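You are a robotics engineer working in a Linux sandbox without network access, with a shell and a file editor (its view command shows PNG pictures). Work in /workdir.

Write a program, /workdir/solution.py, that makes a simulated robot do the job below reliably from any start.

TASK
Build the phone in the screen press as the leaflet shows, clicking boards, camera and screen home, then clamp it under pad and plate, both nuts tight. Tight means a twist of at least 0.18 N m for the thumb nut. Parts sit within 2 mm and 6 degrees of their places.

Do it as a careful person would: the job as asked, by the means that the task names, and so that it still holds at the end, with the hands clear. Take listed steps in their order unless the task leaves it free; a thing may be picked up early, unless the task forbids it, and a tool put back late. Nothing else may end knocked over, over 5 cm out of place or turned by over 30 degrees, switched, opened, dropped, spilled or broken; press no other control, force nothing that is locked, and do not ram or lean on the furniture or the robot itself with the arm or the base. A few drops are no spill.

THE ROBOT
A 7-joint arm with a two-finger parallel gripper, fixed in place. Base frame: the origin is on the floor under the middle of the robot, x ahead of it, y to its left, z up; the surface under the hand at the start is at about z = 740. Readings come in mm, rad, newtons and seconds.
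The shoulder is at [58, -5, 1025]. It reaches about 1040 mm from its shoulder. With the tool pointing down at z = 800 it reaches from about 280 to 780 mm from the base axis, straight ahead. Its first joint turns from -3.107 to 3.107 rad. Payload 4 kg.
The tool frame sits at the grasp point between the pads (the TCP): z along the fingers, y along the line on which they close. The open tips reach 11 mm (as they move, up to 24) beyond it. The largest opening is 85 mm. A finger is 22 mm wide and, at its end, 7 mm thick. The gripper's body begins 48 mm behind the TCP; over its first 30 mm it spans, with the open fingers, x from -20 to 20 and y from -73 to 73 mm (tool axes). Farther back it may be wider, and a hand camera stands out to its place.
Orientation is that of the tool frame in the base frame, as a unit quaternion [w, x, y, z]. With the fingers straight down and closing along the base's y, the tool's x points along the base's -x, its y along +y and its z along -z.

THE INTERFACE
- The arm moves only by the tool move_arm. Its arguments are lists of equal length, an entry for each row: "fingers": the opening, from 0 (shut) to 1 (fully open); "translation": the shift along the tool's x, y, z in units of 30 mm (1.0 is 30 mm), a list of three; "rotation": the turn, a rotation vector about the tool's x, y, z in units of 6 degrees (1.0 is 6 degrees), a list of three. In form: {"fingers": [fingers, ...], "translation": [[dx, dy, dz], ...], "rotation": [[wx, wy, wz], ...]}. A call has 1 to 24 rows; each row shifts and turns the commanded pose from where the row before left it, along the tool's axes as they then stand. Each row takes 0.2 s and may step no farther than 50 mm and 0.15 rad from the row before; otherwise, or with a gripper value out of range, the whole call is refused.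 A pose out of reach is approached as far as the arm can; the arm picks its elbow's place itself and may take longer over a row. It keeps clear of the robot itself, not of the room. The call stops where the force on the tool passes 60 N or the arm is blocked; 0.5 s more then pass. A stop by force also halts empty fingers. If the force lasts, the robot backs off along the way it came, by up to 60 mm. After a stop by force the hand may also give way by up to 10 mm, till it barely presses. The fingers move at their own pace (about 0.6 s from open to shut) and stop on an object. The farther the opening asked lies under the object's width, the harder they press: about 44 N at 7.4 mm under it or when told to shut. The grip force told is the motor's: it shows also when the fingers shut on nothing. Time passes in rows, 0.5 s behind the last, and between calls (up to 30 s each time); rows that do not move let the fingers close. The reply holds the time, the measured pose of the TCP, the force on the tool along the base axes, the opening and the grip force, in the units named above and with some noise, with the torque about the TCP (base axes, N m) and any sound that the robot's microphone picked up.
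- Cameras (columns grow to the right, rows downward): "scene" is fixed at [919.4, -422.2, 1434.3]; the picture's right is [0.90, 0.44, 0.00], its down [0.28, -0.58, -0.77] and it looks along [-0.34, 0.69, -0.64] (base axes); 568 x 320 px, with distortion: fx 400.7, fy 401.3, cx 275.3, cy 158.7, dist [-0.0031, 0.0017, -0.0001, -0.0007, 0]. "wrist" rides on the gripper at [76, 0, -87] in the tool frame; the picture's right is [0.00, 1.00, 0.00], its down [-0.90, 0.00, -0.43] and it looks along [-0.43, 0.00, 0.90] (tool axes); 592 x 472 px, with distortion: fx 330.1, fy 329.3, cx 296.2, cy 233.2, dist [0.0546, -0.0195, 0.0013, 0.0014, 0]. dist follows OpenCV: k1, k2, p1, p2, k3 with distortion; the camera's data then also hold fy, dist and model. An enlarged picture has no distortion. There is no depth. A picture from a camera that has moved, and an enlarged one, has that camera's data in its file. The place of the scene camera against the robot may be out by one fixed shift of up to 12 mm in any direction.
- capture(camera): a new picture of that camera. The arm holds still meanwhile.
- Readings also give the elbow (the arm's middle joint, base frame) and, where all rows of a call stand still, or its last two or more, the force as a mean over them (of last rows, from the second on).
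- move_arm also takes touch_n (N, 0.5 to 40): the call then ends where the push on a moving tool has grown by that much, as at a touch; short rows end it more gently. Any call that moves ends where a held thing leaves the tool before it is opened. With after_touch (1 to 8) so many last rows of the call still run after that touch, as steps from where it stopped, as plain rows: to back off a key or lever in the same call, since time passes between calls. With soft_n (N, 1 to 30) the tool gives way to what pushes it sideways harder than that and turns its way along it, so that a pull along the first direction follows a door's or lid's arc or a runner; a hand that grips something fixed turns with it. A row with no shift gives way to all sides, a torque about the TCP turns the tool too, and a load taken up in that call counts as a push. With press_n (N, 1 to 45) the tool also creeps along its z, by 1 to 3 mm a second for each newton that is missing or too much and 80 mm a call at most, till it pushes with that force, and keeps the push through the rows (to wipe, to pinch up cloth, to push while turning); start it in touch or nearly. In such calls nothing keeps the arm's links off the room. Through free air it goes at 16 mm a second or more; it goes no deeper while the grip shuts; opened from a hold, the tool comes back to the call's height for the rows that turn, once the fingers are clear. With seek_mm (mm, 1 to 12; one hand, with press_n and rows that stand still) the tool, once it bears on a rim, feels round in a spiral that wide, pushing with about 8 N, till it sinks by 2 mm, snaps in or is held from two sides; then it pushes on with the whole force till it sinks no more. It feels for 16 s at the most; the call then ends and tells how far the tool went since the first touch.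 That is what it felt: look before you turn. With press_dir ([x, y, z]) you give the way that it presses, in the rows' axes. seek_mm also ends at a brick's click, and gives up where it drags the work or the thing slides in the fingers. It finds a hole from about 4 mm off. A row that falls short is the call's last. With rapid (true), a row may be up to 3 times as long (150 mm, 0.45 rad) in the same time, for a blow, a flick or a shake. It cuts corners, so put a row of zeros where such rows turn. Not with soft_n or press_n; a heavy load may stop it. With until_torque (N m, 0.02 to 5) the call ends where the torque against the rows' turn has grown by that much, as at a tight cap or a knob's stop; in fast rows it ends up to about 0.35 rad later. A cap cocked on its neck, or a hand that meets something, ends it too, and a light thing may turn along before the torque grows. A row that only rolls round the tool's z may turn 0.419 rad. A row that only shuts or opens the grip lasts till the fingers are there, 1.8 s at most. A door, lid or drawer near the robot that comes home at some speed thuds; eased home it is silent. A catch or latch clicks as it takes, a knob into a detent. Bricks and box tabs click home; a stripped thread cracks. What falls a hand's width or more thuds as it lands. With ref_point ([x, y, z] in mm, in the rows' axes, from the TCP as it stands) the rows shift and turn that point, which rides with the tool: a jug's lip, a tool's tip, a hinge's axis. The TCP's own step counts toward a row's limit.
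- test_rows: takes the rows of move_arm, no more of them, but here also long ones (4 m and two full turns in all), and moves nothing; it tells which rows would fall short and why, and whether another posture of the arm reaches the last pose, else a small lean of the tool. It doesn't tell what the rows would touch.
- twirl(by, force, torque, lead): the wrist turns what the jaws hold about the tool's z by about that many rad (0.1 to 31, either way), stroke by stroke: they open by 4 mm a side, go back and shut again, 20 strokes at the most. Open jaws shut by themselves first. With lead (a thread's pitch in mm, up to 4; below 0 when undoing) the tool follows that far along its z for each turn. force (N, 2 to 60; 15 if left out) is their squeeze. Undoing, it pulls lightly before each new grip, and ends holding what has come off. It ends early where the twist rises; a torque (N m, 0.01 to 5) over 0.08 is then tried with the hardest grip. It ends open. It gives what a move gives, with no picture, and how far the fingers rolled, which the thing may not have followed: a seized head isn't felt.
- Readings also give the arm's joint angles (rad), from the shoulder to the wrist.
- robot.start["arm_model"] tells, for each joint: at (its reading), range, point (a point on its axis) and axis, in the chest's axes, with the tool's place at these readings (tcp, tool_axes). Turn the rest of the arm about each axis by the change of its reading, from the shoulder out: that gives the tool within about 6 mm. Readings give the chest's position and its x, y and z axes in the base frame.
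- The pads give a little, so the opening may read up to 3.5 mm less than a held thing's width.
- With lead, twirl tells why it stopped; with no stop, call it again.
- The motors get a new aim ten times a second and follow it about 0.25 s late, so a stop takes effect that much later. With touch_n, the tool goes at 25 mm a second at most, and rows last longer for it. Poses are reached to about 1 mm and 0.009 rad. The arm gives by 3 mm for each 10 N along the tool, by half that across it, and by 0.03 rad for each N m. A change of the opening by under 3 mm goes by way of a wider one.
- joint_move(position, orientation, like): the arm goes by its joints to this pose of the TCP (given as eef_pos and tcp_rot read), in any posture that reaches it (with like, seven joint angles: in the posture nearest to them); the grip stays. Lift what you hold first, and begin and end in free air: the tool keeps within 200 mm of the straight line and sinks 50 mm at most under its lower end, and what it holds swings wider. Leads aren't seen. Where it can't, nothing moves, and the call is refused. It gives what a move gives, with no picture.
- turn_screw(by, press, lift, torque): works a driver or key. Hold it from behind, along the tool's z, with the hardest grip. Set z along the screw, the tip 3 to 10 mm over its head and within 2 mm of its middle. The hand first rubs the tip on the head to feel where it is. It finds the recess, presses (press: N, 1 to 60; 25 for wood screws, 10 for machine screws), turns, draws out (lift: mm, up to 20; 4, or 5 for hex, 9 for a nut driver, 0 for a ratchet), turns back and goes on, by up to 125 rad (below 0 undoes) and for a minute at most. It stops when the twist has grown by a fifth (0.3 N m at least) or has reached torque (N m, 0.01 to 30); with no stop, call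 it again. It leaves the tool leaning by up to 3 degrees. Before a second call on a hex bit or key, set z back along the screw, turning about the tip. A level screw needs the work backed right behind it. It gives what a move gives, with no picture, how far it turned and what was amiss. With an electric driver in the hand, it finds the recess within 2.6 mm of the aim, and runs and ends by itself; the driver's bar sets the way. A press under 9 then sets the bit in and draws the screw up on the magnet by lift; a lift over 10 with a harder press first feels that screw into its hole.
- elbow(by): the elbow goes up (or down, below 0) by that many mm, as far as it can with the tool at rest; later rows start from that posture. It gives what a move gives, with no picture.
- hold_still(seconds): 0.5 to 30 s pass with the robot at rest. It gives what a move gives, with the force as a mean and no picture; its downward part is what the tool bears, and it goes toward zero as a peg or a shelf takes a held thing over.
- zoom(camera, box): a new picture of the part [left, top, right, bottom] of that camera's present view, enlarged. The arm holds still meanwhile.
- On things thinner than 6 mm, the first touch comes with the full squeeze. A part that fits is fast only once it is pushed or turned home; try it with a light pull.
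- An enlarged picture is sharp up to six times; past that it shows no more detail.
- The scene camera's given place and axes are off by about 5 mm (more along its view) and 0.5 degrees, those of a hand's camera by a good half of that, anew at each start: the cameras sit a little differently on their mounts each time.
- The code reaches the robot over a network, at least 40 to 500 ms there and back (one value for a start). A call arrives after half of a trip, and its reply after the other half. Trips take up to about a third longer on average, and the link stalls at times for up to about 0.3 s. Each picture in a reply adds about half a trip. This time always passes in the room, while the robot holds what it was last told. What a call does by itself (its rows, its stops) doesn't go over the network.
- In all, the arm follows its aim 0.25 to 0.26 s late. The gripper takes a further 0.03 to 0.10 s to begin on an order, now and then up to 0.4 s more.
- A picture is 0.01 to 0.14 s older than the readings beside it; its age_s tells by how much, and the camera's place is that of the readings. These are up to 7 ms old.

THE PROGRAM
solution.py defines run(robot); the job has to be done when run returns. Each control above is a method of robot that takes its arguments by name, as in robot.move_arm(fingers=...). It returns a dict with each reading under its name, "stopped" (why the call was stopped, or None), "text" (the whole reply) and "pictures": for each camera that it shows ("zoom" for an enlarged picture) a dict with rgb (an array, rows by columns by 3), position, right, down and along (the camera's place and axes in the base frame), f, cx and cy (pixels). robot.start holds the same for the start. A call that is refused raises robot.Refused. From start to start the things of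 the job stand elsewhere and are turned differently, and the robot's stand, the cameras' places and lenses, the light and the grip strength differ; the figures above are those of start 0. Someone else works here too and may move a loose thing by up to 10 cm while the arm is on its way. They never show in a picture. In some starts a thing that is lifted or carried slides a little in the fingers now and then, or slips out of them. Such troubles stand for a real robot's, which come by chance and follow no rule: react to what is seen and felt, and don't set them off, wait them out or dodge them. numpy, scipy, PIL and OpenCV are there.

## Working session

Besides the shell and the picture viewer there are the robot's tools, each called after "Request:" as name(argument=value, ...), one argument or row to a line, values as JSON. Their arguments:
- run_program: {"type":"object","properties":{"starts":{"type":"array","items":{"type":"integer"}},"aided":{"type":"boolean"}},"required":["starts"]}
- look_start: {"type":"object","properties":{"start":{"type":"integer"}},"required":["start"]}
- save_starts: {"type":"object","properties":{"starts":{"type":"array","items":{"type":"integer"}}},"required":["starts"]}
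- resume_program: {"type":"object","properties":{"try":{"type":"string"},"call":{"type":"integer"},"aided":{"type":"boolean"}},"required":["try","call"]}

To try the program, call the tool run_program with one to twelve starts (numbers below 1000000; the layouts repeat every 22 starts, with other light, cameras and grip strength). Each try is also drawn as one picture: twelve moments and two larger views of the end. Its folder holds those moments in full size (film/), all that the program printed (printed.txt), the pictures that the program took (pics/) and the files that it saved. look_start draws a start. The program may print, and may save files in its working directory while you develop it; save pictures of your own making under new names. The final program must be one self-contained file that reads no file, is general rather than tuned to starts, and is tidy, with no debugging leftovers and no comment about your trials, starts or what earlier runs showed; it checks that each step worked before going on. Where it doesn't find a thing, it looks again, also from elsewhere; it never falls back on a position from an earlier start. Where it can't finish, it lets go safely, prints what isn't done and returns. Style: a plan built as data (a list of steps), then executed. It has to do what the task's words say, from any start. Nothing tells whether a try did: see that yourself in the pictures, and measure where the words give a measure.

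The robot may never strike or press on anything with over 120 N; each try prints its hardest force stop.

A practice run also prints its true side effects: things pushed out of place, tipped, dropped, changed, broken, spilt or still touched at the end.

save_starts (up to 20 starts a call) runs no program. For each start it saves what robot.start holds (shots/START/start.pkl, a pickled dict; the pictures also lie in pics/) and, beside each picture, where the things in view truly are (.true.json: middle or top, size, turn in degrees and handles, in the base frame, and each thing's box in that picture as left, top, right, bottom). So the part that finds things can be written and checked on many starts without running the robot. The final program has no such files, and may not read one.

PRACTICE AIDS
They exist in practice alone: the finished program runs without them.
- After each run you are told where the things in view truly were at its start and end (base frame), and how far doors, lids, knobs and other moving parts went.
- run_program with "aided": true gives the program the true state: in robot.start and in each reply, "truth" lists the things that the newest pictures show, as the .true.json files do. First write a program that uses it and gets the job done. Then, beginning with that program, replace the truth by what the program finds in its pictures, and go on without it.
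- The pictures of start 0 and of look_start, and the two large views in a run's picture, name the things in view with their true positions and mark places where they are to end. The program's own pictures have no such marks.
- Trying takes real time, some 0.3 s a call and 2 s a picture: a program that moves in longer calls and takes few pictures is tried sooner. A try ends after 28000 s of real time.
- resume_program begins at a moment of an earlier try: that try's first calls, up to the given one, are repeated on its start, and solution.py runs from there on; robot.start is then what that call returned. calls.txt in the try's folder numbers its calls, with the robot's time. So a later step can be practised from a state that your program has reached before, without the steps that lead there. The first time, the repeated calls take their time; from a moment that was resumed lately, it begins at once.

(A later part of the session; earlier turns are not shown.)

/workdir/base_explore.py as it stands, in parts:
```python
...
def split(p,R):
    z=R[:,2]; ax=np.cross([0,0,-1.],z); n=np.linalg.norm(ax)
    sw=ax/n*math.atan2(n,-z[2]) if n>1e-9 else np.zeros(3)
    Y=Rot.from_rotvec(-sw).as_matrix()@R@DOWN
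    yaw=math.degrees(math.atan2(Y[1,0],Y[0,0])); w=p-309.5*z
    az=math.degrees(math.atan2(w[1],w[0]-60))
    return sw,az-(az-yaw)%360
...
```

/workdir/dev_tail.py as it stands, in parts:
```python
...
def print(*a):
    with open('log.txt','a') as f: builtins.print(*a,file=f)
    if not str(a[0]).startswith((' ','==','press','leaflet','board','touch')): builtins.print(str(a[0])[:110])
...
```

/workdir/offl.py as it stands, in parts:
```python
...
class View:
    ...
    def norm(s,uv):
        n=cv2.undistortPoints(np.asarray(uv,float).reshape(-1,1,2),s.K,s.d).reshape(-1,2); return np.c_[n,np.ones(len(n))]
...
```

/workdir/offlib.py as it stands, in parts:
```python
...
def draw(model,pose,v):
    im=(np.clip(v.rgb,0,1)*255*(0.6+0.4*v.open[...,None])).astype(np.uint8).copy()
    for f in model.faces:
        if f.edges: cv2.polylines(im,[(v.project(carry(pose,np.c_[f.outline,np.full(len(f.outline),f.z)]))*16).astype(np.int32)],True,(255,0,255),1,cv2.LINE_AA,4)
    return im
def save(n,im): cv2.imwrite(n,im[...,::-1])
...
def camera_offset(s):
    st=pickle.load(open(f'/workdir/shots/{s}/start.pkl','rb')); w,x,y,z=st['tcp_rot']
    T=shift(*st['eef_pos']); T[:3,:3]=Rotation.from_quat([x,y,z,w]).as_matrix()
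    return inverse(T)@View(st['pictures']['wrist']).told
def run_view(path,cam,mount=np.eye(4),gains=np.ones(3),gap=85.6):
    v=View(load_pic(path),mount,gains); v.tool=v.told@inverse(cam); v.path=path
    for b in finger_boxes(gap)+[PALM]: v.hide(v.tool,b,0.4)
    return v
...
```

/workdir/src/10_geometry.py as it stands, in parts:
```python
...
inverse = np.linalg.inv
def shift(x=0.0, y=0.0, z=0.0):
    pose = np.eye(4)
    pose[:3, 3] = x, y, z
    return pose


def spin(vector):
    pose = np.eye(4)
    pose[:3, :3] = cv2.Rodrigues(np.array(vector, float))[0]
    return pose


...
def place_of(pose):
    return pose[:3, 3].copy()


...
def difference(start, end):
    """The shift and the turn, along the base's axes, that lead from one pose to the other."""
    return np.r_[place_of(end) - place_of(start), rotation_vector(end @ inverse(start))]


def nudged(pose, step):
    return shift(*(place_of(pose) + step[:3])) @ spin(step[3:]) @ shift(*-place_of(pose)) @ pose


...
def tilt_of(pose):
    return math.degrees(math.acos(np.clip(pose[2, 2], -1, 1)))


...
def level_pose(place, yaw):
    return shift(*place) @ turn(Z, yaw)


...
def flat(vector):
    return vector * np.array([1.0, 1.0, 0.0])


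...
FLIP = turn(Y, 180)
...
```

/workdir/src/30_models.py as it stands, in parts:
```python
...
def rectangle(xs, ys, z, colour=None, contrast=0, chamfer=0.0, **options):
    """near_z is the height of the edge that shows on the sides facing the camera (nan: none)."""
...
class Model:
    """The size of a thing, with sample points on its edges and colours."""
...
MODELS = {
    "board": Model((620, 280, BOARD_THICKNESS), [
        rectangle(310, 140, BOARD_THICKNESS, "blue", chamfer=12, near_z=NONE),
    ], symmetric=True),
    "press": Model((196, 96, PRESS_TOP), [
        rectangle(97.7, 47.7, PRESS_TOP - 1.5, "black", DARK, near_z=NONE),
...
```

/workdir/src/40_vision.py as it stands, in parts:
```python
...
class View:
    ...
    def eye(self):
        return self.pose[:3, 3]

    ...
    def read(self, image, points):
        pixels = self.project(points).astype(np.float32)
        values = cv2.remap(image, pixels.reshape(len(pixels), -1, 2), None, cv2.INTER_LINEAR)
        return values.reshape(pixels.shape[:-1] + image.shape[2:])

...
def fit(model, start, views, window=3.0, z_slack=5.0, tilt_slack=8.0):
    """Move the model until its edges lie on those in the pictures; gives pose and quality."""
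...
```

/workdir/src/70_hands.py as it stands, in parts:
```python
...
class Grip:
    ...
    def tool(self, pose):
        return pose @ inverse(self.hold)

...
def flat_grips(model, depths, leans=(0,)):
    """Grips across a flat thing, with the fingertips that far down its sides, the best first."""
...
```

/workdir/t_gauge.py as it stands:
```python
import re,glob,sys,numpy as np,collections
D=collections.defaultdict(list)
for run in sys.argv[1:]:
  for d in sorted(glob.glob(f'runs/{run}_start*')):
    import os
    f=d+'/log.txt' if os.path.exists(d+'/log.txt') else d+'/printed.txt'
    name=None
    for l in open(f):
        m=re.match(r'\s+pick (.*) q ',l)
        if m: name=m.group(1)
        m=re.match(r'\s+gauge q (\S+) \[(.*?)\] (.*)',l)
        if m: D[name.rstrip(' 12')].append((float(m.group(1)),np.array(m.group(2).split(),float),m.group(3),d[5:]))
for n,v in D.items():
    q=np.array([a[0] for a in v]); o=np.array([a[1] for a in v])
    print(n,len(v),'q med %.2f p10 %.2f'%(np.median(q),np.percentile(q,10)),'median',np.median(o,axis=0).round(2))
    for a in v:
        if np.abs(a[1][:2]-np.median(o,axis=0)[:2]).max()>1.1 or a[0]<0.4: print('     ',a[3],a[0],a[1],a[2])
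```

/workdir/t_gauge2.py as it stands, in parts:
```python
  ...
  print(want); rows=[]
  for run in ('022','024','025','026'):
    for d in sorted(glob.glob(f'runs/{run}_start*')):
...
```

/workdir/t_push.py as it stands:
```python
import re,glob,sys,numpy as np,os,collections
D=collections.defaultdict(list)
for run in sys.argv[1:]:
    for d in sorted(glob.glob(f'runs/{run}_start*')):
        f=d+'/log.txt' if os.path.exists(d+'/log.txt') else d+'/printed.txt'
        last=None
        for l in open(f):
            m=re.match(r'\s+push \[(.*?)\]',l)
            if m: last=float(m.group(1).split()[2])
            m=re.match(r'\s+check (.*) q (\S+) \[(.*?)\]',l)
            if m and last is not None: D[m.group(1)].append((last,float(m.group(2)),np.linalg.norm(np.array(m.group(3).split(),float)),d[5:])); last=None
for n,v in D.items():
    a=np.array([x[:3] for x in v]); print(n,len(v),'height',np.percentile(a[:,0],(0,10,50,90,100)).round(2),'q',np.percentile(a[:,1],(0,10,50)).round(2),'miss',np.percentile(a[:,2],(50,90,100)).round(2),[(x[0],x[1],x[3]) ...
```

Request:
run_program(
  starts=[132,133,134,135,136,137,138,139,140,141],
  aided=true,
)

```text
start 132: the program ran to its end; ended at 2536 s after 1659 calls; force stops 0; side effects: none; picture: runs/032_start132/film.png
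truly, at the start (base frame, mm): phone housing middle [537.0, 453.0, 749.0], turned -45.0 degrees; card reader middle [721.0, 7.0, 756.0], turned -45.0 degrees; loudspeaker middle [707.0, 99.0, 756.0], turned -45.0 degrees; vibration motor middle [742.0, 64.0, 756.0], turned -45.0 degrees; phone battery middle [438.0, 437.0, 758.0], turned 47.0 degrees; foam pad middle [902.0, 181.0, 749.0], turned 26.0 degrees; pressure plate middle [555.0, 180.0, 757.0], turned -45.0 degrees; main board middle [494.0, 354.0, 758.0], turned 127.0 degrees; charging board middle [651.0, 78.0, 756.0], turned -45.0 degrees; selfie camera middle [686.0, 42.0, 756.0], turned -45.0 degrees; new screen middle [475.0, 390.0, 753.0], turned -45.0 degrees; thumb nut middle [693.0, -53.0, 752.0], turned 141.0 degrees; thumb nut middle [672.0, 373.0, 754.0], turned -174.0 degrees; blue job board middle [619.0, 244.0, 746.0], turned -45.0 degrees; screen press middle [647.0, 272.0, 773.0], turned -45.0 degrees
truly, at the end (base frame, mm): phone housing middle [647.0, 273.0, 769.0], turned -46.0 degrees; foam pad middle [647.0, 274.0, 780.0], turned -46.0 degrees; pressure plate middle [647.0, 273.0, 788.0], turned -46.0 degrees; new screen middle [647.0, 273.0, 773.0], turned -46.0 degrees; thumb nut middle [705.0, 214.0, 800.0], turned -27.0 degrees; thumb nut middle [590.0, 331.0, 800.0], turned 48.0 degrees; blue job board middle [619.0, 244.0, 746.0], turned -45.0 degrees; screen press middle [647.0, 272.0, 773.0], turned -46.0 degrees; screen leaflet middle [801.0, 499.0, 873.0], turned -42.0 degrees
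off on purpose
seat (camera): the camera does not click, so it may be the wrong way round
seat (camera): the camera does not click, so it may be the wrong way round
seat (camera): the camera is not in the fingers
off on purpose
off on purpose
seat (pad): the pad is not in its place
The phone is built and clamped.
t=2536 calls=1659 pics=231

start 133: the program ran to its end; ended at 1700 s after 1248 calls; force stops 0; side effects: none; picture: runs/032_start133/film.png
truly, at the start (base frame, mm): phone housing middle [248.0, 372.0, 749.0], turned -119.0 degrees; card reader middle [651.0, 7.0, 756.0], turned -45.0 degrees; loudspeaker middle [636.0, 99.0, 756.0], turned -45.0 degrees; vibration motor middle [672.0, 64.0, 756.0], turned -45.0 degrees; phone battery middle [386.0, 383.0, 758.0], turned 82.0 degrees; foam pad middle [841.0, 84.0, 749.0], turned -72.0 degrees; pressure plate middle [484.0, 180.0, 757.0], turned -45.0 degrees; main board middle [366.0, 505.0, 748.0], turned 7.0 degrees; charging board middle [580.0, 78.0, 756.0], turned -45.0 degrees; selfie camera middle [615.0, 42.0, 756.0], turned -45.0 degrees; new screen middle [404.0, 390.0, 753.0], turned -45.0 degrees; thumb nut middle [523.0, 14.0, 748.0], turned 129.0 degrees; thumb nut middle [466.0, 76.0, 748.0], turned 127.0 degrees; blue job board middle [548.0, 244.0, 746.0], turned -45.0 degrees; screen press middle [576.0, 272.0, 773.0], turned -45.0 degrees
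truly, at the end (base frame, mm): phone housing middle [576.0, 273.0, 769.0], turned -45.0 degrees; foam pad middle [576.0, 273.0, 780.0], turned -45.0 degrees; pressure plate middle [575.0, 272.0, 788.0], turned -45.0 degrees; new screen middle [576.0, 273.0, 773.0], turned -46.0 degrees; thumb nut middle [519.0, 331.0, 800.0], turned -2.0 degrees; thumb nut middle [634.0, 214.0, 800.0], turned 11.0 degrees; blue job board middle [548.0, 244.0, 746.0], turned -45.0 degrees; screen press middle [576.0, 273.0, 773.0], turned -45.0 degrees; screen leaflet middle [795.0, 438.0, 873.0], turned -59.0 degrees
seat (pad): the pad is no longer where it was seen
The phone is built and clamped.
t=1700 calls=1248 pics=176

start 134: the program ran to its end; ended at 2001 s after 1467 calls; force stops 0; side effects: none; picture: runs/032_start134/film.png
truly, at the start (base frame, mm): phone housing middle [467.0, 453.0, 749.0], turned -45.0 degrees; card reader middle [651.0, 7.0, 756.0], turned -45.0 degrees; loudspeaker middle [636.0, 99.0, 756.0], turned -45.0 degrees; vibration motor middle [672.0, 64.0, 756.0], turned -45.0 degrees; phone battery middle [392.0, 468.0, 756.0], turned -115.0 degrees; foam pad middle [854.0, 124.0, 750.0], turned 1.0 degrees; pressure plate middle [484.0, 180.0, 757.0], turned -45.0 degrees; main board middle [447.0, 358.0, 758.0], turned -164.0 degrees; charging board middle [580.0, 78.0, 756.0], turned -45.0 degrees; selfie camera middle [615.0, 42.0, 756.0], turned -45.0 degrees; new screen middle [404.0, 390.0, 753.0], turned -45.0 degrees; thumb nut middle [598.0, 7.0, 754.0], turned -149.0 degrees; thumb nut middle [678.0, 320.0, 752.0], turned -14.0 degrees; blue job board middle [548.0, 244.0, 746.0], turned -45.0 degrees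; screen press middle [576.0, 272.0, 773.0], turned -45.0 degrees
truly, at the end (base frame, mm): phone housing middle [577.0, 273.0, 769.0], turned -45.0 degrees; foam pad middle [576.0, 272.0, 780.0], turned -45.0 degrees; pressure plate middle [576.0, 272.0, 788.0], turned -45.0 degrees; new screen middle [577.0, 273.0, 773.0], turned -45.0 degrees; thumb nut middle [634.0, 214.0, 800.0], turned 74.0 degrees; thumb nut middle [519.0, 331.0, 800.0], turned -98.0 degrees; blue job board middle [548.0, 244.0, 746.0], turned -45.0 degrees; screen press middle [577.0, 273.0, 773.0], turned -45.0 degrees; screen leaflet middle [725.0, 508.0, 873.0], turned -45.0 degrees
off on purpose
seat (charging board): the charging board does not lie flat in its place
off on purpose
off on purpose
off on purpose
The phone is built and clamped.
t=2001 calls=1467 pics=181

start 135: the program ran to its end; ended at 1973 s after 1269 calls; force stops 0; side effects: none; picture: runs/032_start135/film.png
truly, at the start (base frame, mm): phone housing middle [467.0, 453.0, 749.0], turned -45.0 degrees; card reader middle [651.0, 7.0, 756.0], turned -45.0 degrees; loudspeaker middle [636.0, 99.0, 756.0], turned -45.0 degrees; vibration motor middle [672.0, 64.0, 756.0], turned -45.0 degrees; phone battery middle [407.0, 428.0, 758.0], turned 169.0 degrees; foam pad middle [747.0, 184.0, 750.0], turned 111.0 degrees; pressure plate middle [484.0, 180.0, 757.0], turned -45.0 degrees; main board middle [309.0, 270.0, 747.0], turned 163.0 degrees; charging board middle [580.0, 78.0, 756.0], turned -45.0 degrees; selfie camera middle [615.0, 42.0, 756.0], turned -45.0 degrees; new screen middle [404.0, 390.0, 753.0], turned -45.0 degrees; thumb nut middle [414.0, 128.0, 748.0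], turned -112.0 degrees; thumb nut middle [612.0, -63.0, 748.0], turned -162.0 degrees; blue job board middle [548.0, 244.0, 746.0], turned -45.0 degrees; screen press middle [576.0, 272.0, 773.0], turned -45.0 degrees
truly, at the end (base frame, mm): phone housing middle [578.0, 273.0, 769.0], turned -46.0 degrees; foam pad middle [579.0, 273.0, 780.0], turned 134.0 degrees; pressure plate middle [579.0, 273.0, 788.0], turned -45.0 degrees; new screen middle [578.0, 273.0, 773.0], turned -46.0 degrees; thumb nut middle [635.0, 215.0, 800.0], turned 101.0 degrees; thumb nut middle [521.0, 332.0, 800.0], turned 48.0 degrees; blue job board middle [549.0, 244.0, 746.0], turned -45.0 degrees; screen press middle [578.0, 273.0, 773.0], turned -46.0 degrees; screen leaflet middle [759.0, 475.0, 873.0], turned -59.0 degrees
seat (main board): the main board is no longer where it was seen
off on purpose
off on purpose
off on purpose
off on purpose
The phone is built and clamped.
t=1973 calls=1269 pics=169

start 136: the program ran to its end; ended at 2473 s after 1542 calls; force stops 0; side effects: none; picture: runs/032_start136/film.png
truly, at the start (base frame, mm): phone housing middle [467.0, 523.0, 749.0], turned -45.0 degrees; card reader middle [651.0, 78.0, 756.0], turned -45.0 degrees; loudspeaker middle [636.0, 170.0, 756.0], turned -45.0 degrees; vibration motor middle [672.0, 134.0, 756.0], turned -45.0 degrees; phone battery middle [351.0, 329.0, 751.0], turned -15.0 degrees; foam pad middle [849.0, 203.0, 750.0], turned -123.0 degrees; pressure plate middle [484.0, 251.0, 757.0], turned -45.0 degrees; main board middle [210.0, 491.0, 743.0], turned -43.0 degrees; charging board middle [580.0, 148.0, 756.0], turned -45.0 degrees; selfie camera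 middle [615.0, 113.0, 756.0], turned -45.0 degrees; new screen middle [404.0, 461.0, 753.0], turned -45.0 degrees; thumb nut middle [651.0, 215.0, 754.0], turned -88.0 degrees; thumb nut middle [780.0, 293.0, 751.0], turned -167.0 degrees
truly, at the end (base frame, mm): phone housing middle [578.0, 343.0, 769.0], turned -46.0 degrees; foam pad middle [578.0, 343.0, 780.0], turned 134.0 degrees; pressure plate middle [578.0, 343.0, 788.0], turned -45.0 degrees; new screen middle [578.0, 343.0, 773.0], turned -46.0 degrees; thumb nut middle [520.0, 401.0, 800.0], turned 123.0 degrees; thumb nut middle [635.0, 284.0, 800.0], turned 79.0 degrees; blue job board middle [549.0, 314.0, 746.0], turned -45.0 degrees; screen press middle [577.0, 343.0, 773.0], turned -46.0 degrees; screen leaflet middle [683.0, 577.0, 873.0], turned -39.0 degrees
off on purpose
off on purpose
seat (speaker): the speaker does not go home
seat (battery): the arm was stopped on its way: stopped in row 11: the held thing left the tool; the commanded
seat (screen): the arm was stopped on its way: stopped in row 14: the held thing left the tool; the commanded 
The phone is built and clamped.
t=2473 calls=1542 pics=231

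start 137: the program ran to its end; ended at 2228 s after 1487 calls; force stops 0; side effects: none; picture: runs/032_start137/film.png
truly, at the start (base frame, mm): phone housing middle [254.0, 563.0, 746.0], turned 40.0 degrees; card reader middle [651.0, 149.0, 756.0], turned -45.0 degrees; loudspeaker middle [636.0, 240.0, 756.0], turned -45.0 degrees; vibration motor middle [672.0, 205.0, 756.0], turned -45.0 degrees; phone battery middle [425.0, 549.0, 758.0], turned -61.0 degrees; foam pad middle [813.0, 204.0, 749.0], turned -141.0 degrees; pressure plate middle [484.0, 322.0, 757.0], turned -45.0 degrees; main board middle [685.0, 309.0, 749.0], turned -53.0 degrees; charging board middle [580.0, 219.0, 756.0], turned -45.0 degrees; selfie camera middle [615.0, 184.0, 756.0], turned -45.0 degrees; new screen middle [404.0, 532.0, 753.0], turned -45.0 degrees; thumb nut middle [853.0, 345.0, 748.0], turned -103.0 degrees; thumb nut middle [717.0, 346.0, 754.0], turned 46.0 degrees
truly, at the end (base frame, mm): phone housing middle [578.0, 415.0, 769.0], turned -47.0 degrees; foam pad middle [577.0, 416.0, 780.0], turned 133.0 degrees; pressure plate middle [577.0, 414.0, 788.0], turned -47.0 degrees; new screen middle [578.0, 415.0, 773.0], turned -47.0 degrees; thumb nut middle [633.0, 355.0, 800.0], turned 107.0 degrees; thumb nut middle [522.0, 475.0, 800.0], turned -131.0 degrees; blue job board middle [548.0, 386.0, 746.0], turned -45.0 degrees; screen press middle [578.0, 415.0, 773.0], turned -47.0 degrees; screen leaflet middle [711.0, 635.0, 873.0], turned -43.0 degrees
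off on purpose
seat (main board): the main board does not go home
seat (main board): the main board is not in the fingers
off on purpose
off on purpose
off on purpose
off on purpose
seat (motor): the motor does not go home
off on purpose
off on purpose
The phone is built and clamped.
t=2228 calls=1487 pics=209

start 138: the program ran to its end; ended at 2152 s after 1415 calls; force stops 0; side effects: none; picture: runs/032_start138/film.png
truly, at the start (base frame, mm): phone housing middle [502.0, 559.0, 749.0], turned -45.0 degrees; card reader middle [686.0, 113.0, 756.0], turned -45.0 degrees; loudspeaker middle [672.0, 205.0, 756.0], turned -45.0 degrees; vibration motor middle [707.0, 170.0, 756.0], turned -45.0 degrees; phone battery middle [356.0, 349.0, 746.0], turned 109.0 degrees; foam pad middle [854.0, 256.0, 750.0], turned -137.0 degrees; pressure plate middle [520.0, 286.0, 757.0], turned -45.0 degrees; main board middle [490.0, 612.0, 754.0], turned -74.0 degrees; charging board middle [615.0, 184.0, 756.0], turned -45.0 degrees; selfie camera middle [651.0, 148.0, 756.0], turned -45.0 degrees; new screen middle [440.0, 496.0, 753.0], turned -45.0 degrees; thumb nut middle [709.0, 17.0, 752.0], turned -166.0 degrees; thumb nut middle [672.0, 455.0, 754.0], turned 1.0 degrees; blue job board middle [583.0, 350.0, 746.0], turned -45.0 degrees; screen press middle [612.0, 378.0, 773.0], turned -45.0 degrees
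truly, at the end (base frame, mm): phone housing middle [614.0, 378.0, 769.0], turned -46.0 degrees; foam pad middle [614.0, 378.0, 780.0], turned 134.0 degrees; pressure plate middle [613.0, 378.0, 788.0], turned -45.0 degrees; new screen middle [614.0, 378.0, 773.0], turned -46.0 degrees; thumb nut middle [671.0, 320.0, 800.0], turned -16.0 degrees; thumb nut middle [556.0, 437.0, 800.0], turned -161.0 degrees; blue job board middle [584.0, 350.0, 746.0], turned -45.0 degrees; screen press middle [613.0, 378.0, 773.0], turned -46.0 degrees; screen leaflet middle [776.0, 551.0, 873.0], turned -45.0 degrees
seat (housing): the housing is no longer where it was seen
off on purpose
off on purpose
off on purpose
seat (speaker): the speaker does not go home
off on purpose
The phone is built and clamped.
t=2152 calls=1415 pics=205

start 139: the program ran to its end; ended at 2278 s after 1506 calls; force stops 0; side effects: none; picture: runs/032_start139/film.png
truly, at the start (base frame, mm): phone housing middle [396.0, 594.0, 749.0], turned -45.0 degrees; card reader middle [580.0, 148.0, 756.0], turned -45.0 degrees; loudspeaker middle [566.0, 240.0, 756.0], turned -45.0 degrees; vibration motor middle [601.0, 205.0, 756.0], turned -45.0 degrees; phone battery middle [374.0, 262.0, 746.0], turned 48.0 degrees; foam pad middle [562.0, 64.0, 744.0], turned 138.0 degrees; pressure plate middle [414.0, 322.0, 757.0], turned -45.0 degrees; main board middle [447.0, 580.0, 754.0], turned 22.0 degrees; charging board middle [509.0, 219.0, 756.0], turned -45.0 degrees; selfie camera middle [544.0, 184.0, 756.0], turned -45.0 degrees; new screen middle [334.0, 532.0, 753.0], turned -45.0 degrees; thumb nut middle [564.0, 494.0, 754.0], turned 113.0 degrees; thumb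 nut middle [707.0, 142.0, 748.0], turned -94.0 degrees; blue job board middle [477.0, 385.0, 746.0], turned -45.0 degrees; screen press middle [506.0, 414.0, 773.0], turned -45.0 degrees
truly, at the end (base frame, mm): phone housing middle [505.0, 414.0, 769.0], turned -45.0 degrees; foam pad middle [498.0, 420.0, 780.0], turned 135.0 degrees; pressure plate middle [504.0, 413.0, 788.0], turned -45.0 degrees; new screen middle [505.0, 414.0, 773.0], turned -45.0 degrees; thumb nut middle [447.0, 472.0, 800.0], turned -9.0 degrees; thumb nut middle [563.0, 356.0, 800.0], turned -179.0 degrees; blue job board middle [477.0, 385.0, 746.0], turned -45.0 degrees; screen press middle [505.0, 414.0, 773.0], turned -45.0 degrees; screen leaflet middle [673.0, 633.0, 873.0], turned -57.0 degrees
seat (main board): the main board is no longer where it was seen
off on purpose
seat (card reader): the arm was stopped on its way: stopped in row 8: the held thing left the tool; the comman
off on purpose
off on purpose
off on purpose
seat (speaker): the speaker does not go home
seat (battery): the arm was stopped on its way: stopped in row 8: the held thing left the tool; the commanded 
seat (battery): the arm was stopped on its way: stopped in row 24: the held thing left the tool; the commanded
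off on purpose
The phone is built and clamped.
t=2278 calls=1506 pics=228

start 140: the program ran to its end; ended at 2228 s after 1393 calls; force stops 0; side effects: none; picture: runs/032_start140/film.png
truly, at the start (base frame, mm): phone housing middle [248.0, 370.0, 743.0], turned -44.0 degrees; card reader middle [615.0, 113.0, 756.0], turned -45.0 degrees; loudspeaker middle [601.0, 205.0, 756.0], turned -45.0 degrees; vibration motor middle [636.0, 170.0, 756.0], turned -45.0 degrees; phone battery middle [273.0, 545.0, 749.0], turned -66.0 degrees; foam pad middle [697.0, 280.0, 750.0], turned 83.0 degrees; pressure plate middle [449.0, 286.0, 757.0], turned -45.0 degrees; main board middle [364.0, 420.0, 753.0], turned -59.0 degrees; charging board middle [544.0, 184.0, 756.0], turned -45.0 degrees; selfie camera middle [580.0, 148.0, 756.0], turned -45.0 degrees; new screen middle [370.0, 496.0, 753.0], turned -45.0 degrees; thumb nut middle [814.0, 306.0, 748.0], turned -99.0 degrees; thumb nut middle [481.0, 137.0, 748.0], turned -174.0 degrees; blue job board middle [513.0, 350.0, 746.0], turned -45.0 degrees; screen press middle [541.0, 378.0, 773.0], turned -45.0 degrees
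truly, at the end (base frame, mm): phone housing middle [542.0, 379.0, 769.0], turned -45.0 degrees; foam pad middle [542.0, 378.0, 780.0], turned 134.0 degrees; pressure plate middle [542.0, 378.0, 788.0], turned -46.0 degrees; new screen middle [542.0, 379.0, 773.0], turned -46.0 degrees; thumb nut middle [484.0, 437.0, 800.0], turned 81.0 degrees; thumb nut middle [599.0, 320.0, 800.0], turned 19.0 degrees; blue job board middle [513.0, 350.0, 746.0], turned -45.0 degrees; screen press middle [542.0, 378.0, 773.0], turned -46.0 degrees; screen leaflet middle [704.0, 605.0, 873.0], turned -40.0 degrees
off on purpose
off on purpose
off on purpose
seat (pad): the pad is not in its place
The phone is built and clamped.
t=2228 calls=1393 pics=190

start 141: the program ran to its end; ended at 2170 s after 1431 calls; force stops 0; side effects: none; picture: runs/032_start141/film.png
truly, at the start (base frame, mm): phone housing middle [502.0, 417.0, 749.0], turned -45.0 degrees; card reader middle [686.0, -28.0, 756.0], turned -45.0 degrees; loudspeaker middle [672.0, 64.0, 756.0], turned -45.0 degrees; vibration motor middle [707.0, 28.0, 756.0], turned -45.0 degrees; phone battery middle [342.0, 392.0, 749.0], turned 8.0 degrees; foam pad middle [806.0, 120.0, 750.0], turned -45.0 degrees; pressure plate middle [520.0, 145.0, 757.0], turned -45.0 degrees; main board middle [481.0, 401.0, 753.0], turned 57.0 degrees; charging board middle [615.0, 42.0, 756.0], turned -45.0 degrees; selfie camera middle [651.0, 7.0, 756.0], turned -45.0 degrees; new screen middle [440.0, 355.0, 753.0], turned -45.0 degrees; thumb nut middle [871.0, 49.0, 751.0], turned 56.0 degrees; thumb nut middle [822.0, -56.0, 748.0], turned 166.0 degrees; screen press middle [612.0, 237.0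, 773.0], turned -45.0 degrees; blue job board middle [583.0, 209.0, 746.0], turned -45.0 degrees; screen leaflet middle [829.0, 396.0, 873.0], turned -40.0 degrees
truly, at the end (base frame, mm): phone housing middle [611.0, 237.0, 769.0], turned -46.0 degrees; foam pad middle [611.0, 237.0, 780.0], turned -46.0 degrees; pressure plate middle [610.0, 237.0, 788.0], turned -46.0 degrees; new screen middle [611.0, 237.0, 773.0], turned -46.0 degrees; thumb nut middle [668.0, 178.0, 800.0], turned 25.0 degrees; thumb nut middle [554.0, 296.0, 800.0], turned 2.0 degrees; blue job board middle [583.0, 209.0, 746.0], turned -45.0 degrees; screen press middle [611.0, 237.0, 773.0], turned -46.0 degrees; screen leaflet middle [829.0, 396.0, 873.0], turned -40.0 degrees
seat (housing): the housing is not in the fingers
seat (housing): the arm was stopped on its way: stopped in row 13: the held thing left the tool; the commanded
seat (main board): the arm was stopped on its way: stopped in row 19: the held thing left the tool; the comman
off on purpose
off on purpose
off on purpose
off on purpose
off on purpose
The phone is built and clamped.
t=2169 calls=1431 pics=205
```

```bash
cd /workdir; sed -n '/== seat (pad)/,/== run down (nut 2)/p' runs/032_start139/log.txt | cut -c1-160; for s in 132 140; do echo; sed -n '/== seat (pad)/,/== seat (plate)/p' runs/032_start$s/log.txt | cut -c1-160 | grep -v "level q"; done
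```

```text
== seat (pad) t=1153 calls=851 pics=182
  look pad q 0.98 err [-0.4 -0.3 -0.9] yaw -0 tilt 0/0 
       level q 0.55 dz 0.89 tilt 0.07 err [-0.1  0.   0. ] yaw -0 tilt 0/0
  pick pad q 0.67 moved [ 0.7  -1.12 -0.  ] skew 0.0 slant 15.0 cost 3.3
   closed 52.2 12.3 [ 0.36  0.   -0.37] [ 0.13 -0.26  0.16]
   gauge q 0.6 [ 8.06 -0.58 -0.14 -0.02  1.16  0.44] err [ 6.7 -5.8  0.9] yaw -0 tilt 1/4
   base press q 0.87 [-0.36  0.24 -0.05] lack 0
   down [ 0.47  0.25 -1.54] slack 1.5 [-0.1 -0.1 -0.2]
   align [ 0.15 -0.14 -0.42] [-0.8  0.   0.2]
  review press q 0.8 [-0.09 -0.02 -0.    0.   -0.   -0.02]
   check pad q 0.37 [-0.79 -0.11]
   truth pad err [ 6.  -5.6  0.1] yaw -0 tilt 0/0
== seat (plate) t=1210 calls=899 pics=189
  look plate q 0.93 err [-0.3 -0.  -0.4] yaw -0 tilt 1/0 
       level q 0.8 dz 0.45 tilt 1.3 err [-0.3 -0.   0. ] yaw -0 tilt 0/0
  pick plate q 0.78 moved [ 0.01 -0.15 -0.  ] skew 0.0 slant 0.0 cost 0.0
   closed 47.9 12.8 [ 0.82  0.   -0.03] [ 0.09  0.77 -0.12]
   gauge q 0.91 [-0.11 -0.08  0.02  0.29 -0.62 -0.01] err [-0.2 -0.1 -0.2] yaw -0 tilt 1/0
   base press q 0.64 [0.09 0.05 0.04] lack 0
   down [-0.58 -1.28  2.39] slack 1.5 [ 0.4 -0.3 -1.7]
   ring [-0.3  -0.71  0.69] [-0.2 -0.4 -1.4]
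   align [-0.11 -0.27  1.29] [ 0.2  1.  -1.4]
  review press q 0.45 [ 0.19  0.12 -0.    0.   -0.   -0.05]
   check plate q 0.61 [ 0.02 -0.28]
   truth plate err [-0.3 -0.1  0.1] yaw 0 tilt 0/0
== run down (nut 1) t=1265 calls=943 pics=196
     collar 0.01 0.36 0.25
     collar 0.01 0.62 0.36
     collar 0.01 0.67 0.36
     collar 0.01 0.36 0.25
     collar 0.01 0.62 0.36
     collar 0.01 0.67 0.36
  look nut 1 q 0.51 err [-0.7  0.4  0.1] yaw 0 tilt 4/0 
       level q 0.61 dz -0.11 tilt 3.72 err [-0.3  0.5  0. ] yaw 0 tilt 0/0
  pick nut 1 q 0.54 moved [0.1 0.5 0. ] skew 0.0 slant 0.0 cost 0.0
   closed 25.2 9.8 [-0.27 -0.    0.02] [0.26 0.1  0.  ]
   gauge q 0.78 [-0.55 -0.13 -0.03  0.06 -0.47 -0.02] err [ 0.2 -0.3 -0. ] yaw 0 tilt 1/0
   base press q 0.52 [-0.09 -0.38  0.15] lack 0
   down [-0.15 -0.11 -0.17] slack 0.8 [-0.8  0.8  0.2]
   twirl 15.71 fingers rolled: 15.708 | strokes: 6
     collar 0.01 0.61 0.32
   nut on stud q 0.61 [-82.05  -0.77   3.53] 0.76 err [-0.5 -0.4  0.7] yaw 0 tilt 1/0
   twirl 10.23 fingers rolled: 10.228 | strokes: 5
     collar 0.01 0.62 0.34
   nut on stud q 0.62 [-82.09  -0.34   2.36] 0.42 err [-0.3  0.   0.5] yaw 0 tilt 0/0
== run down (nut 2) t=1447 calls=993 pics=205

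== seat (pad) t=1155 calls=832 pics=156
  look pad q 0.99 err [ 0.1 -0.8 -0.9] yaw 0 tilt 5/4 
  look pad q 0.91 err [ 0.1 -0.6 -0.4] yaw 0 tilt 5/4 
  aside pad to [-186.   92.    6.] yaw 0.0 tilt 0.0
  pick pad q 0.96 moved [ 0.11 -0.16 -0.  ] skew 0.0 slant 30.7 cost 3.5
   closed 51.9 19.7 [-0.15  0.    0.41] [-0.01  0.1   0.12]
  look pad q 0.86 err [ 0.4 -0.2 -0.5] yaw 0 tilt 0/0 
  look pad q 0.9 err [ 0.3 -0.2 -0.4] yaw 0 tilt 0/0 
  pick pad q 0.88 moved [ 0.14 -0.56 -0.  ] skew 0.0 slant 0.0 cost 0.0
   closed 52.0 20.1 [ 0.4   0.   -0.26] [ 0.    0.08 -0.07]
   gauge q 0.85 [-1.31  0.04  0.08 -0.28 -0.18 -0.12] err [-0.6  0.1 -0.2] yaw 0 tilt 0/0
   base press q 0.85 [-0.42  0.06 -0.07] lack 0
   down [-0.25 -0.06  0.41] slack 1.5 [0.1 0.3 0.4]
   align [0.45 0.21 1.11] [ 0.  -0.1 -1.2]
  review press q 0.65 [-0.18 -0.03  0.   -0.    0.   -0.05]
   check pad q 0.87 [2.05 0.42]
  look pad q 0.91 err [0.8 0.7 1.3] yaw -1 tilt 2/0 
  look pad q 0.89 err [0.3 0.3 0.1] yaw 0 tilt 1/0 
   truth pad err [0.2 0.4 0.3] yaw 0 tilt 0/0
seat (pad): the pad is not in its place
  review press q 0.72 [-0.03  0.01  0.    0.   -0.   -0.01]
== seat (pad) t=1273 calls=921 pics=176
  look pad q 0.89 err [0.2 0.3 0. ] yaw 0 tilt 0/0 
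  pick pad q 0.95 moved [-0.21 -0.72 -0.  ] skew 0.0 slant 0.0 cost 0.0
   closed 51.8 19.6 [ 0.04  0.   -0.46] [-0.15 -0.19 -0.04]
   gauge q 0.86 [ 0.34  0.12  0.08  0.05 -0.25 -0.29] err [ 1.1 -0.3 -0. ] yaw 0 tilt 0/0
   base press q 0.86 [-0.08 -0.02  0.05] lack 0
   down [ 0.16 -0.32 -0.09] slack 1.5 [-0.2 -0.2 -0.1]
   align [-0.28  0.    0.81] [-0.6  0.3 -0.2]
  review press q 0.7 [ 0.09  0.06  0.   -0.    0.    0.01]
   check pad q 0.83 [-1.16  0.61]
  look pad q 0.87 err [-0.   0.6 -0.1] yaw -0 tilt 0/0 
   truth pad err [0.2 0.7 0.3] yaw -0 tilt 0/0
== seat (plate) t=1330 calls=970 pics=185

== seat (pad) t=826 calls=573 pics=118
  look pad q 0.09 err [-2.  51.8  0.4] yaw 50 tilt 8/0 
  look pad q 0.24 err [-38.8  40.3 -51.8] yaw -87 tilt 37/0 
  comb pad [(0.79, array([727., 212., 745.])), (0.22, array([689., 183., 746.])), (0.12, array([733., 267., 746.])), (0.12, array([741., 202., 765.]))]
  look pad q 0.99 err [-0.2 -0.8 -0.6] yaw 0 tilt 0/0 
  pick pad q 0.85 moved [-0.05 -0.96 -0.  ] skew 0.0 slant 0.0 cost 0.0
   closed 52.0 20.6 [-0.18 -0.   -0.42] [-0.05 -0.04  0.26]
   gauge q 0.8 [ 1.51  0.54  0.03  0.27 -1.05 -0.4 ] err [ 1.5 -2.5  0.5] yaw 0 tilt 1/0
   base press q 0.86 [0.12 0.4  0.01] lack 0
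   down [-0.87  0.47  0.99] slack 1.5 [-0.2  0.   0.9]
   align [0.26 0.19 1.99] [ 0.9 -0.4  0. ]
  review press q 0.75 [ 0.19 -0.01 -0.   -0.   -0.    0.03]
   check pad q 0.72 [-2.6   0.22]
  look pad q 0.85 err [ 0.6 -0.3  0.3] yaw 0 tilt 1/0 
  look pad q 0.85 err [ 0.3 -0.9 -0.7] yaw -0 tilt 1/0 
   truth pad err [ 0.1 -0.8  0. ] yaw -0 tilt 0/0
seat (pad): the pad is not in its place
  review press q 0.72 [ 0.11  0.07  0.   -0.   -0.   -0.05]
== seat (pad) t=918 calls=633 pics=137
  look pad q 0.92 err [ 0.5 -0.5 -0.3] yaw -0 tilt 0/0 
  pick pad q 0.97 moved [ 0.18 -0.6  -0.  ] skew 0.0 slant 0.0 cost 0.0
   closed 52.1 20.3 [ 0.52  0.   -0.42] [-0.21  0.01  0.13]
   gauge q 0.9 [ 0.1   0.36  0.07  0.06 -0.11 -0.04] err [ 0.2 -0.7 -0.3] yaw -0 tilt 0/0
   base press q 0.78 [-0.16  0.29  0.03] lack 0
   down [0.31 0.36 0.13] slack 1.5 [-0.2 -0.2  0.7]
   align [ 0.17 -0.21  1.23] [-0.6 -0.2  0.8]
  review press q 0.69 [ 0.05  0.02  0.   -0.    0.    0.02]
   check pad q 0.73 [0.07 0.16]
   truth pad err [ 0.5 -0.3  0. ] yaw -0 tilt 0/0
== seat (plate) t=980 calls=685 pics=144
```

```bash
cd /workdir; python t_gauge.py 032 | cut -c1-150; python t_push.py 032; sed -i "s/('022','024','025','026')/sys.argv[1:]/" t_gauge2.py; python t_gauge2.py 032; cat t_pics.py
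```

```text
housing 10 q med 0.83 p10 0.75 median [ 0.   -0.15 -0.01  0.06  0.02  0.04]
      032_start133 0.75 [ 1.34 -0.24  0.09  0.09  0.37  0.51] err [-0.5  0.5  0.2] yaw -0 tilt 1/0
main board 11 q med 0.70 p10 0.66 median [ 0.03 -0.02 -0.02 -0.02 -0.74 -0.2 ]
      032_start140 0.69 [-1.19  0.62 -0.03 -0.22 -0.77 -0.39] err [-0.  -0.8  0.2] yaw 0 tilt 1/0
camera 12 q med 0.76 p10 0.68 median [-0.64  0.32  0.   -0.    0.22 -0.7 ]
      032_start132 0.75 [ 0.49  0.03 -0.01  0.1   0.35 -0.53] err [ 0.5  0.1 -0. ] yaw 1 tilt 0/1
card reader 10 q med 0.88 p10 0.64 median [-0.66  0.26  0.   -0.02  0.3  -0.08]
charging board 11 q med 0.77 p10 0.63 median [-0.34  0.04 -0.01 -0.01 -0.83  0.16]
      032_start134 0.63 [-1.71 -0.39 -0.01 -0.12 -0.07  0.79] err [-0.6  1.2 -2.1] yaw 0 tilt 0/3
      032_start139 0.39 [ 0.63  0.44  0.    0.04 -0.76  0.37] err [-0.9  0.9 -0.7] yaw -0 tilt 1/1
motor 11 q med 0.83 p10 0.78 median [-0.57  0.29  0.    0.09  0.02 -0.07]
speaker 13 q med 0.67 p10 0.61 median [-0.38  0.35  0.   -0.1  -0.04  0.1 ]
battery 10 q med 0.81 p10 0.74 median [ 0.23 -0.09 -0.02 -0.14  0.17 -0.12]
screen 10 q med 0.66 p10 0.47 median [-0.24  0.36  0.04 -0.02  0.06 -0.04]
pad 12 q med 0.89 p10 0.81 median [-0.46  0.13  0.07  0.06 -0.1  -0.07]
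      032_start136 0.89 [-1.7   0.39  0.07  0.11  0.06 -0.13] err [ 0.3 -0.7  0.2] yaw -0 tilt 0/0
      032_start139 0.6 [ 8.06 -0.58 -0.14 -0.02  1.16  0.44] err [ 6.7 -5.8  0.9] yaw -0 tilt 1/4
      032_start140 0.8 [ 1.51  0.54  0.03  0.27 -1.05 -0.4 ] err [ 1.5 -2.5  0.5] yaw 0 tilt 1/0
plate 10 q med 0.91 p10 0.87 median [-0.06 -0.01  0.02  0.37 -0.4   0.06]
      032_start133 0.9 [ 1.35  0.54  0.04  0.36 -0.45  0.16] err [-0.7 -0.9  0. ] yaw 0 tilt 1/0
nut 20 q med 0.73 p10 0.67 median [-0.29  0.45 -0.03  0.02 -0.54 -0.02]
housing 10 height [-0.45 -0.38 -0.24  0.    0.  ] q [0.73 0.78 0.82] miss [0.49 0.67 0.7 ] []
main board 10 height [-0.06 -0.04  0.17  0.51  0.6 ] q [0.5  0.61 0.68] miss [0.15 0.21 0.31] []
camera 10 height [-0.01  0.01  0.08  0.21  0.26] q [0.66 0.69 0.78] miss [0.12 0.15 0.26] []
card reader 10 height [-0.05  0.08  0.18  0.29  0.3 ] q [0.51 0.63 0.67] miss [0.44 0.55 0.68] []
charging board 10 height [-0.05 -0.05  0.1   0.22  0.29] q [0.62 0.71 0.73] miss [0.06 0.12 0.17] []
motor 10 height [0.   0.05 0.22 0.3  0.3 ] q [0.68 0.68 0.8 ] miss [0.49 0.72 0.75] []
speaker 10 height [-0.15 -0.15 -0.02  0.19  0.2 ] q [0.46 0.58 0.8 ] miss [0.41 1.63 1.86] []
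battery 10 height [-0.25 -0.17 -0.06  0.02  0.2 ] q [0.48 0.52 0.64] miss [0.59 0.73 0.74] []
screen 10 height [-0.35 -0.31 -0.24 -0.1   0.  ] q [0.49 0.52 0.57] miss [0.42 0.91 1.06] []
pad
  gauge x -1.70  check-align x -0.20 | y 0.39 -0.99 | start median -0.45 032_start136
  gauge x -1.36  check-align x -0.27 | y -0.58 0.00 | start median -0.62 032_start134
  gauge x -1.31  check-align x 1.60 | y 0.04 0.21 | start median -0.28 032_start132
  gauge x -0.78  check-align x 0.01 | y 0.50 0.86 | start median -0.15 032_start133
  gauge x -0.61  check-align x -0.22 | y -0.13 0.83 | start median -0.32 032_start138
  gauge x -0.46  check-align x -0.34 | y -0.00 0.41 | start median -0.25 032_start135
  gauge x -0.45  check-align x -1.02 | y 0.14 0.34 | start median -0.12 032_start137
  gauge x 0.10  check-align x -0.10 | y 0.36 0.37 | start median -0.21 032_start140
  gauge x 0.31  check-align x 0.22 | y 0.48 0.18 | start median -0.46 032_start141
  gauge x 0.34  check-align x -0.88 | y 0.12 0.61 | start median -0.28 032_start132
  gauge x 1.51  check-align x -2.86 | y 0.54 0.03 | start median -0.21 032_start140
  gauge x 8.06  check-align x -0.94 | y -0.58 0.03 | start median -0.09 032_start139
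corr -0.38 abs 0.18 [2.49 0.99 0.37 0.46 0.15]
plate
corr -0.25 abs -0.22 [0.44 0.19 0.37 0.39 0.16]
housing
corr -0.19 abs -0.36 [0.51 0.24 0.26 0.5  0.16]
import sys,glob,cv2,numpy as np,os
# t_pics.py RUN START:first:count ...  (first = the pics= counter printed before)
run=sys.argv[1]; ims=[]
for a in sys.argv[2:]:
    s,first,count=map(int,a.split(':'))
    P=sorted((p for p in glob.glob(f'runs/{run}_start{s}/pics/*.png') if not os.path.basename(p).startswith('000_')),key=lambda p:int(os.path.basename(p).split('_')[0]))
    for p in P[first:first+count]:
        im=cv2.resize(cv2.imread(p),(370,295)); cv2.putText(im,f'{s} {os.path.basename(p)}',(2,14),0,0.5,(255,255,255),1,cv2.LINE_AA); ims.append(im)
while len(ims)%4: ims.append(ims[0]*0)
cv2.imwrite('v/m1.png',np.vstack([np.hstack(ims[k:k+4]) for k in range(0,len(ims),4)]))
```

```bash
cd /workdir; python t_pics.py 032 139:184:5 140:129:5 132:165:2
```

```text
(no output)
```

View /workdir/v/m1.png

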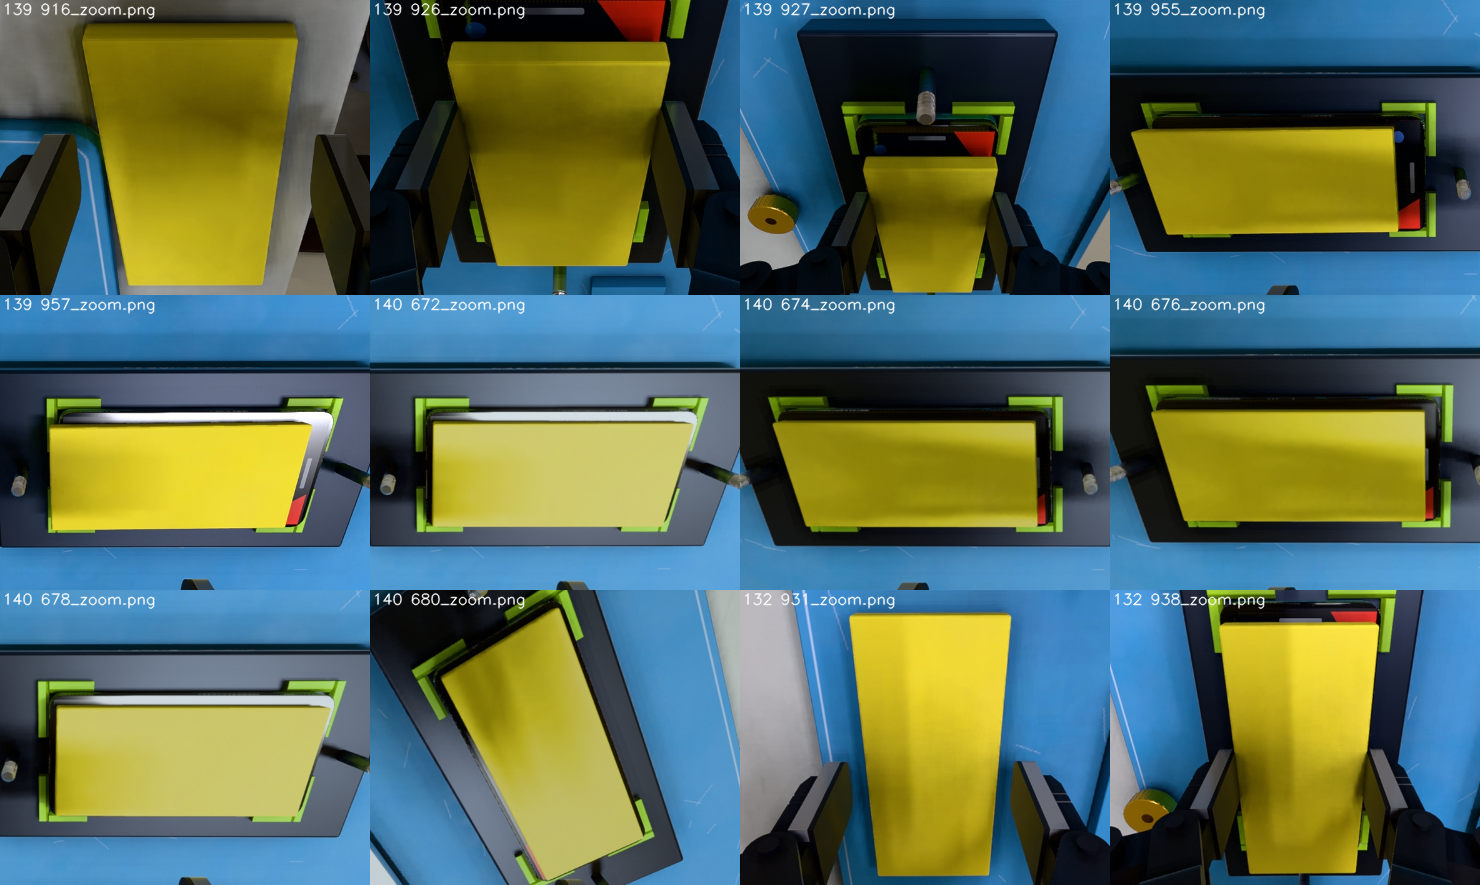

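```bash
cd /workdir; cat > loglib.py <<'E'
from offlib import *
def pictures(run,s):
    return sorted((p for p in glob.glob(f'runs/{run}_start{s}/pics/*.png') if not os.path.basename(p).startswith('000_')),key=lambda p:int(os.path.basename(p).split('_')[0]))
def nums(t): return np.array([float(x) for x in re.findall(r'-?\d+\.?\d*(?:e-?\d+)?',t)])
def events(run,s):
    """(kind, line, picture paths, context) for every logged picture use after the bearings"""
    P=pictures(run,s); L=open(f'runs/{run}_start{s}/log.txt').read().split('\n'); k=None; ctx={}
    for l in L:
        if l.startswith('press ['):
            if 'gains' in l: ctx['gains']=nums(l.split('gains')[1])
            else:
                m=nums(l.split('mount')[1]); ctx['mount']=shift(*m[:3])@spin(np.radians(m[3:6])); n=nums(l); ctx['press']=level_pose(n[:3],n[3])
        if l.startswith('== ') and 'bearings' not in l: k=int(l.split('pics=')[1]); ctx['step']=l
        if k is None: continue
        t=l.strip(); kind=t.split(' ')[0]
        n={'look':2,'pick':1,'gauge':1,'base':1,'review':2,'comb':2,'nut':2 if 'on stud' in t else 0}.get(kind,0)
        if kind=='pick': ctx['name']=re.match(r'pick (.*) q ',t)[1]; ctx['pick']=t
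        if kind=='closed': ctx['closed']=nums(t)
        if kind=='review':
            d=nums(t)[1:]; ctx['press']=nudged(ctx['press'],d/(1,1,1,57,57,57)); ctx['review']=P[k:k+2]
        if n or kind=='check': yield kind,t,P[k:k+n],dict(ctx)
        k+=n
def view_of(path,s,ctx,gap=85.6): return run_view(path,camera_offset(s%22),ctx['mount'],ctx['gains'],gap)
E
cat > t_pad2.py <<'E'
from loglib import *
old=MODELS['pad']
new={'old':old,'bottom':Model((118,52,8),[rectangle(59,26,8,'yellow',near_z=0)],symmetric=True),
 'both':Model((118,52,8),[rectangle(59,26,8,'yellow',near_z=z) for z in (0,None)],symmetric=True),
 'top':Model((118,52,8),[rectangle(59,26,8,'yellow')],symmetric=True)}
ims=[]
for s in range(132,142):
  for kind,t,P,c in events('032',s):
    if kind=='gauge' and c['name']=='pad':
        v=view_of(P[0],s,c,52); slant,cost=nums(c['pick'])[-2:]
        best=None
        for g in flat_grips(old,(5.5,4.5),(0,15,-15)):
            if abs(g.cost-cost)<0.01 and abs(tilt_of(g.tool(np.eye(4))@FLIP)-slant)<3:
                p=v.tool@shift(*c['closed'][2:5])@g.hold; miss=np.linalg.norm(flat(place_of(p)-place_of(c['press'])))+tilt_of(p)
                if best is None or miss<best[0]: best=miss,p
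        p0=best[1]; out=''
        for n,m in new.items():
            R=[fit(m,shift(*(v.tool[:3,0]*a))@p0,[v],2.0,0.2,2.0) for a in (0,2.5,-2.5,5,-5,7.5,-7.5)]
            D=[difference(inverse(v.tool)@p0,inverse(v.tool)@p) for p,q in R]
            k=np.argmax([q-0.1*np.clip(abs(d[0])-1.5,0,1) for (p,q),d in zip(R,D)]); d=D[k]
            out+=f' | {n} x{d[0]:5.1f} tilt{d[4]*57:5.1f} q{R[k][1]:.2f}'
            if n=='both' and s in(139,140): ims.append(draw(m,R[k][0],v))
        print(s,t[8:19],out)
save('v/m1.png',np.hstack(ims))
E
./py t_pad2.py
```

```text
132 0.85 [-1.31  | old x -1.3 tilt -0.2 q0.91 | bottom x -1.1 tilt -0.3 q0.93 | both x  0.0 tilt -0.2 q0.91 | top x  0.1 tilt -0.2 q0.92
132 0.86 [ 0.34  | old x  0.1 tilt -0.0 q0.93 | bottom x -0.3 tilt  0.2 q0.93 | both x -0.2 tilt  0.1 q0.92 | top x -0.1 tilt  0.1 q0.93
133 0.94 [-0.78  | old x  0.6 tilt -0.2 q0.87 | bottom x -1.2 tilt  0.5 q0.85 | both x  0.1 tilt -0.2 q0.85 | top x  0.2 tilt -0.1 q0.87
134 0.98 [-1.36  | old x -0.5 tilt -1.1 q0.98 | bottom x -0.5 tilt -1.1 q0.98 | both x -0.5 tilt -1.2 q0.98 | top x -0.5 tilt -1.1 q0.98
135 0.88 [-0.46  | old x -1.5 tilt  0.1 q0.89 | bottom x -1.8 tilt  0.3 q0.89 | both x -1.8 tilt  0.2 q0.89 | top x -1.7 tilt  0.3 q0.90
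136 0.89 [-1.7   | old x -1.5 tilt -0.3 q0.86 | bottom x -2.1 tilt -0.1 q0.91 | both x -2.0 tilt -0.2 q0.90 | top x -1.8 tilt -0.0 q0.88
137 0.85 [-0.45  | old x -0.9 tilt -0.2 q0.82 | bottom x -0.5 tilt -0.0 q0.85 | both x -0.5 tilt -0.0 q0.83 | top x -0.4 tilt -0.0 q0.82
138 0.92 [-0.61  | old x -0.5 tilt  0.3 q0.92 | bottom x  0.1 tilt -0.1 q0.91 | both x  0.2 tilt -0.1 q0.93 | top x  0.2 tilt -0.2 q0.90
139 0.6 [ 8.06   | old x  9.0 tilt  0.7 q0.62 | bottom x  8.8 tilt  0.8 q0.62 | both x -1.9 tilt  0.9 q0.45 | top x  3.3 tilt  0.2 q0.57
140 0.8 [ 1.51   | old x  2.2 tilt -1.6 q0.75 | bottom x -1.3 tilt  1.3 q0.70 | both x -1.2 tilt  1.2 q0.66 | top x -1.0 tilt  1.0 q0.68
140 0.9 [ 0.1    | old x -0.3 tilt  0.1 q0.75 | bottom x -0.8 tilt  0.5 q0.73 | both x  0.2 tilt -0.5 q0.66 | top x -0.6 tilt  0.3 q0.75
141 0.95 [ 0.31  | old x  0.4 tilt -0.1 q0.97 | bottom x  0.4 tilt -0.1 q0.97 | both x  0.4 tilt -0.0 q0.98 | top x  0.4 tilt -0.1 q0.97
```

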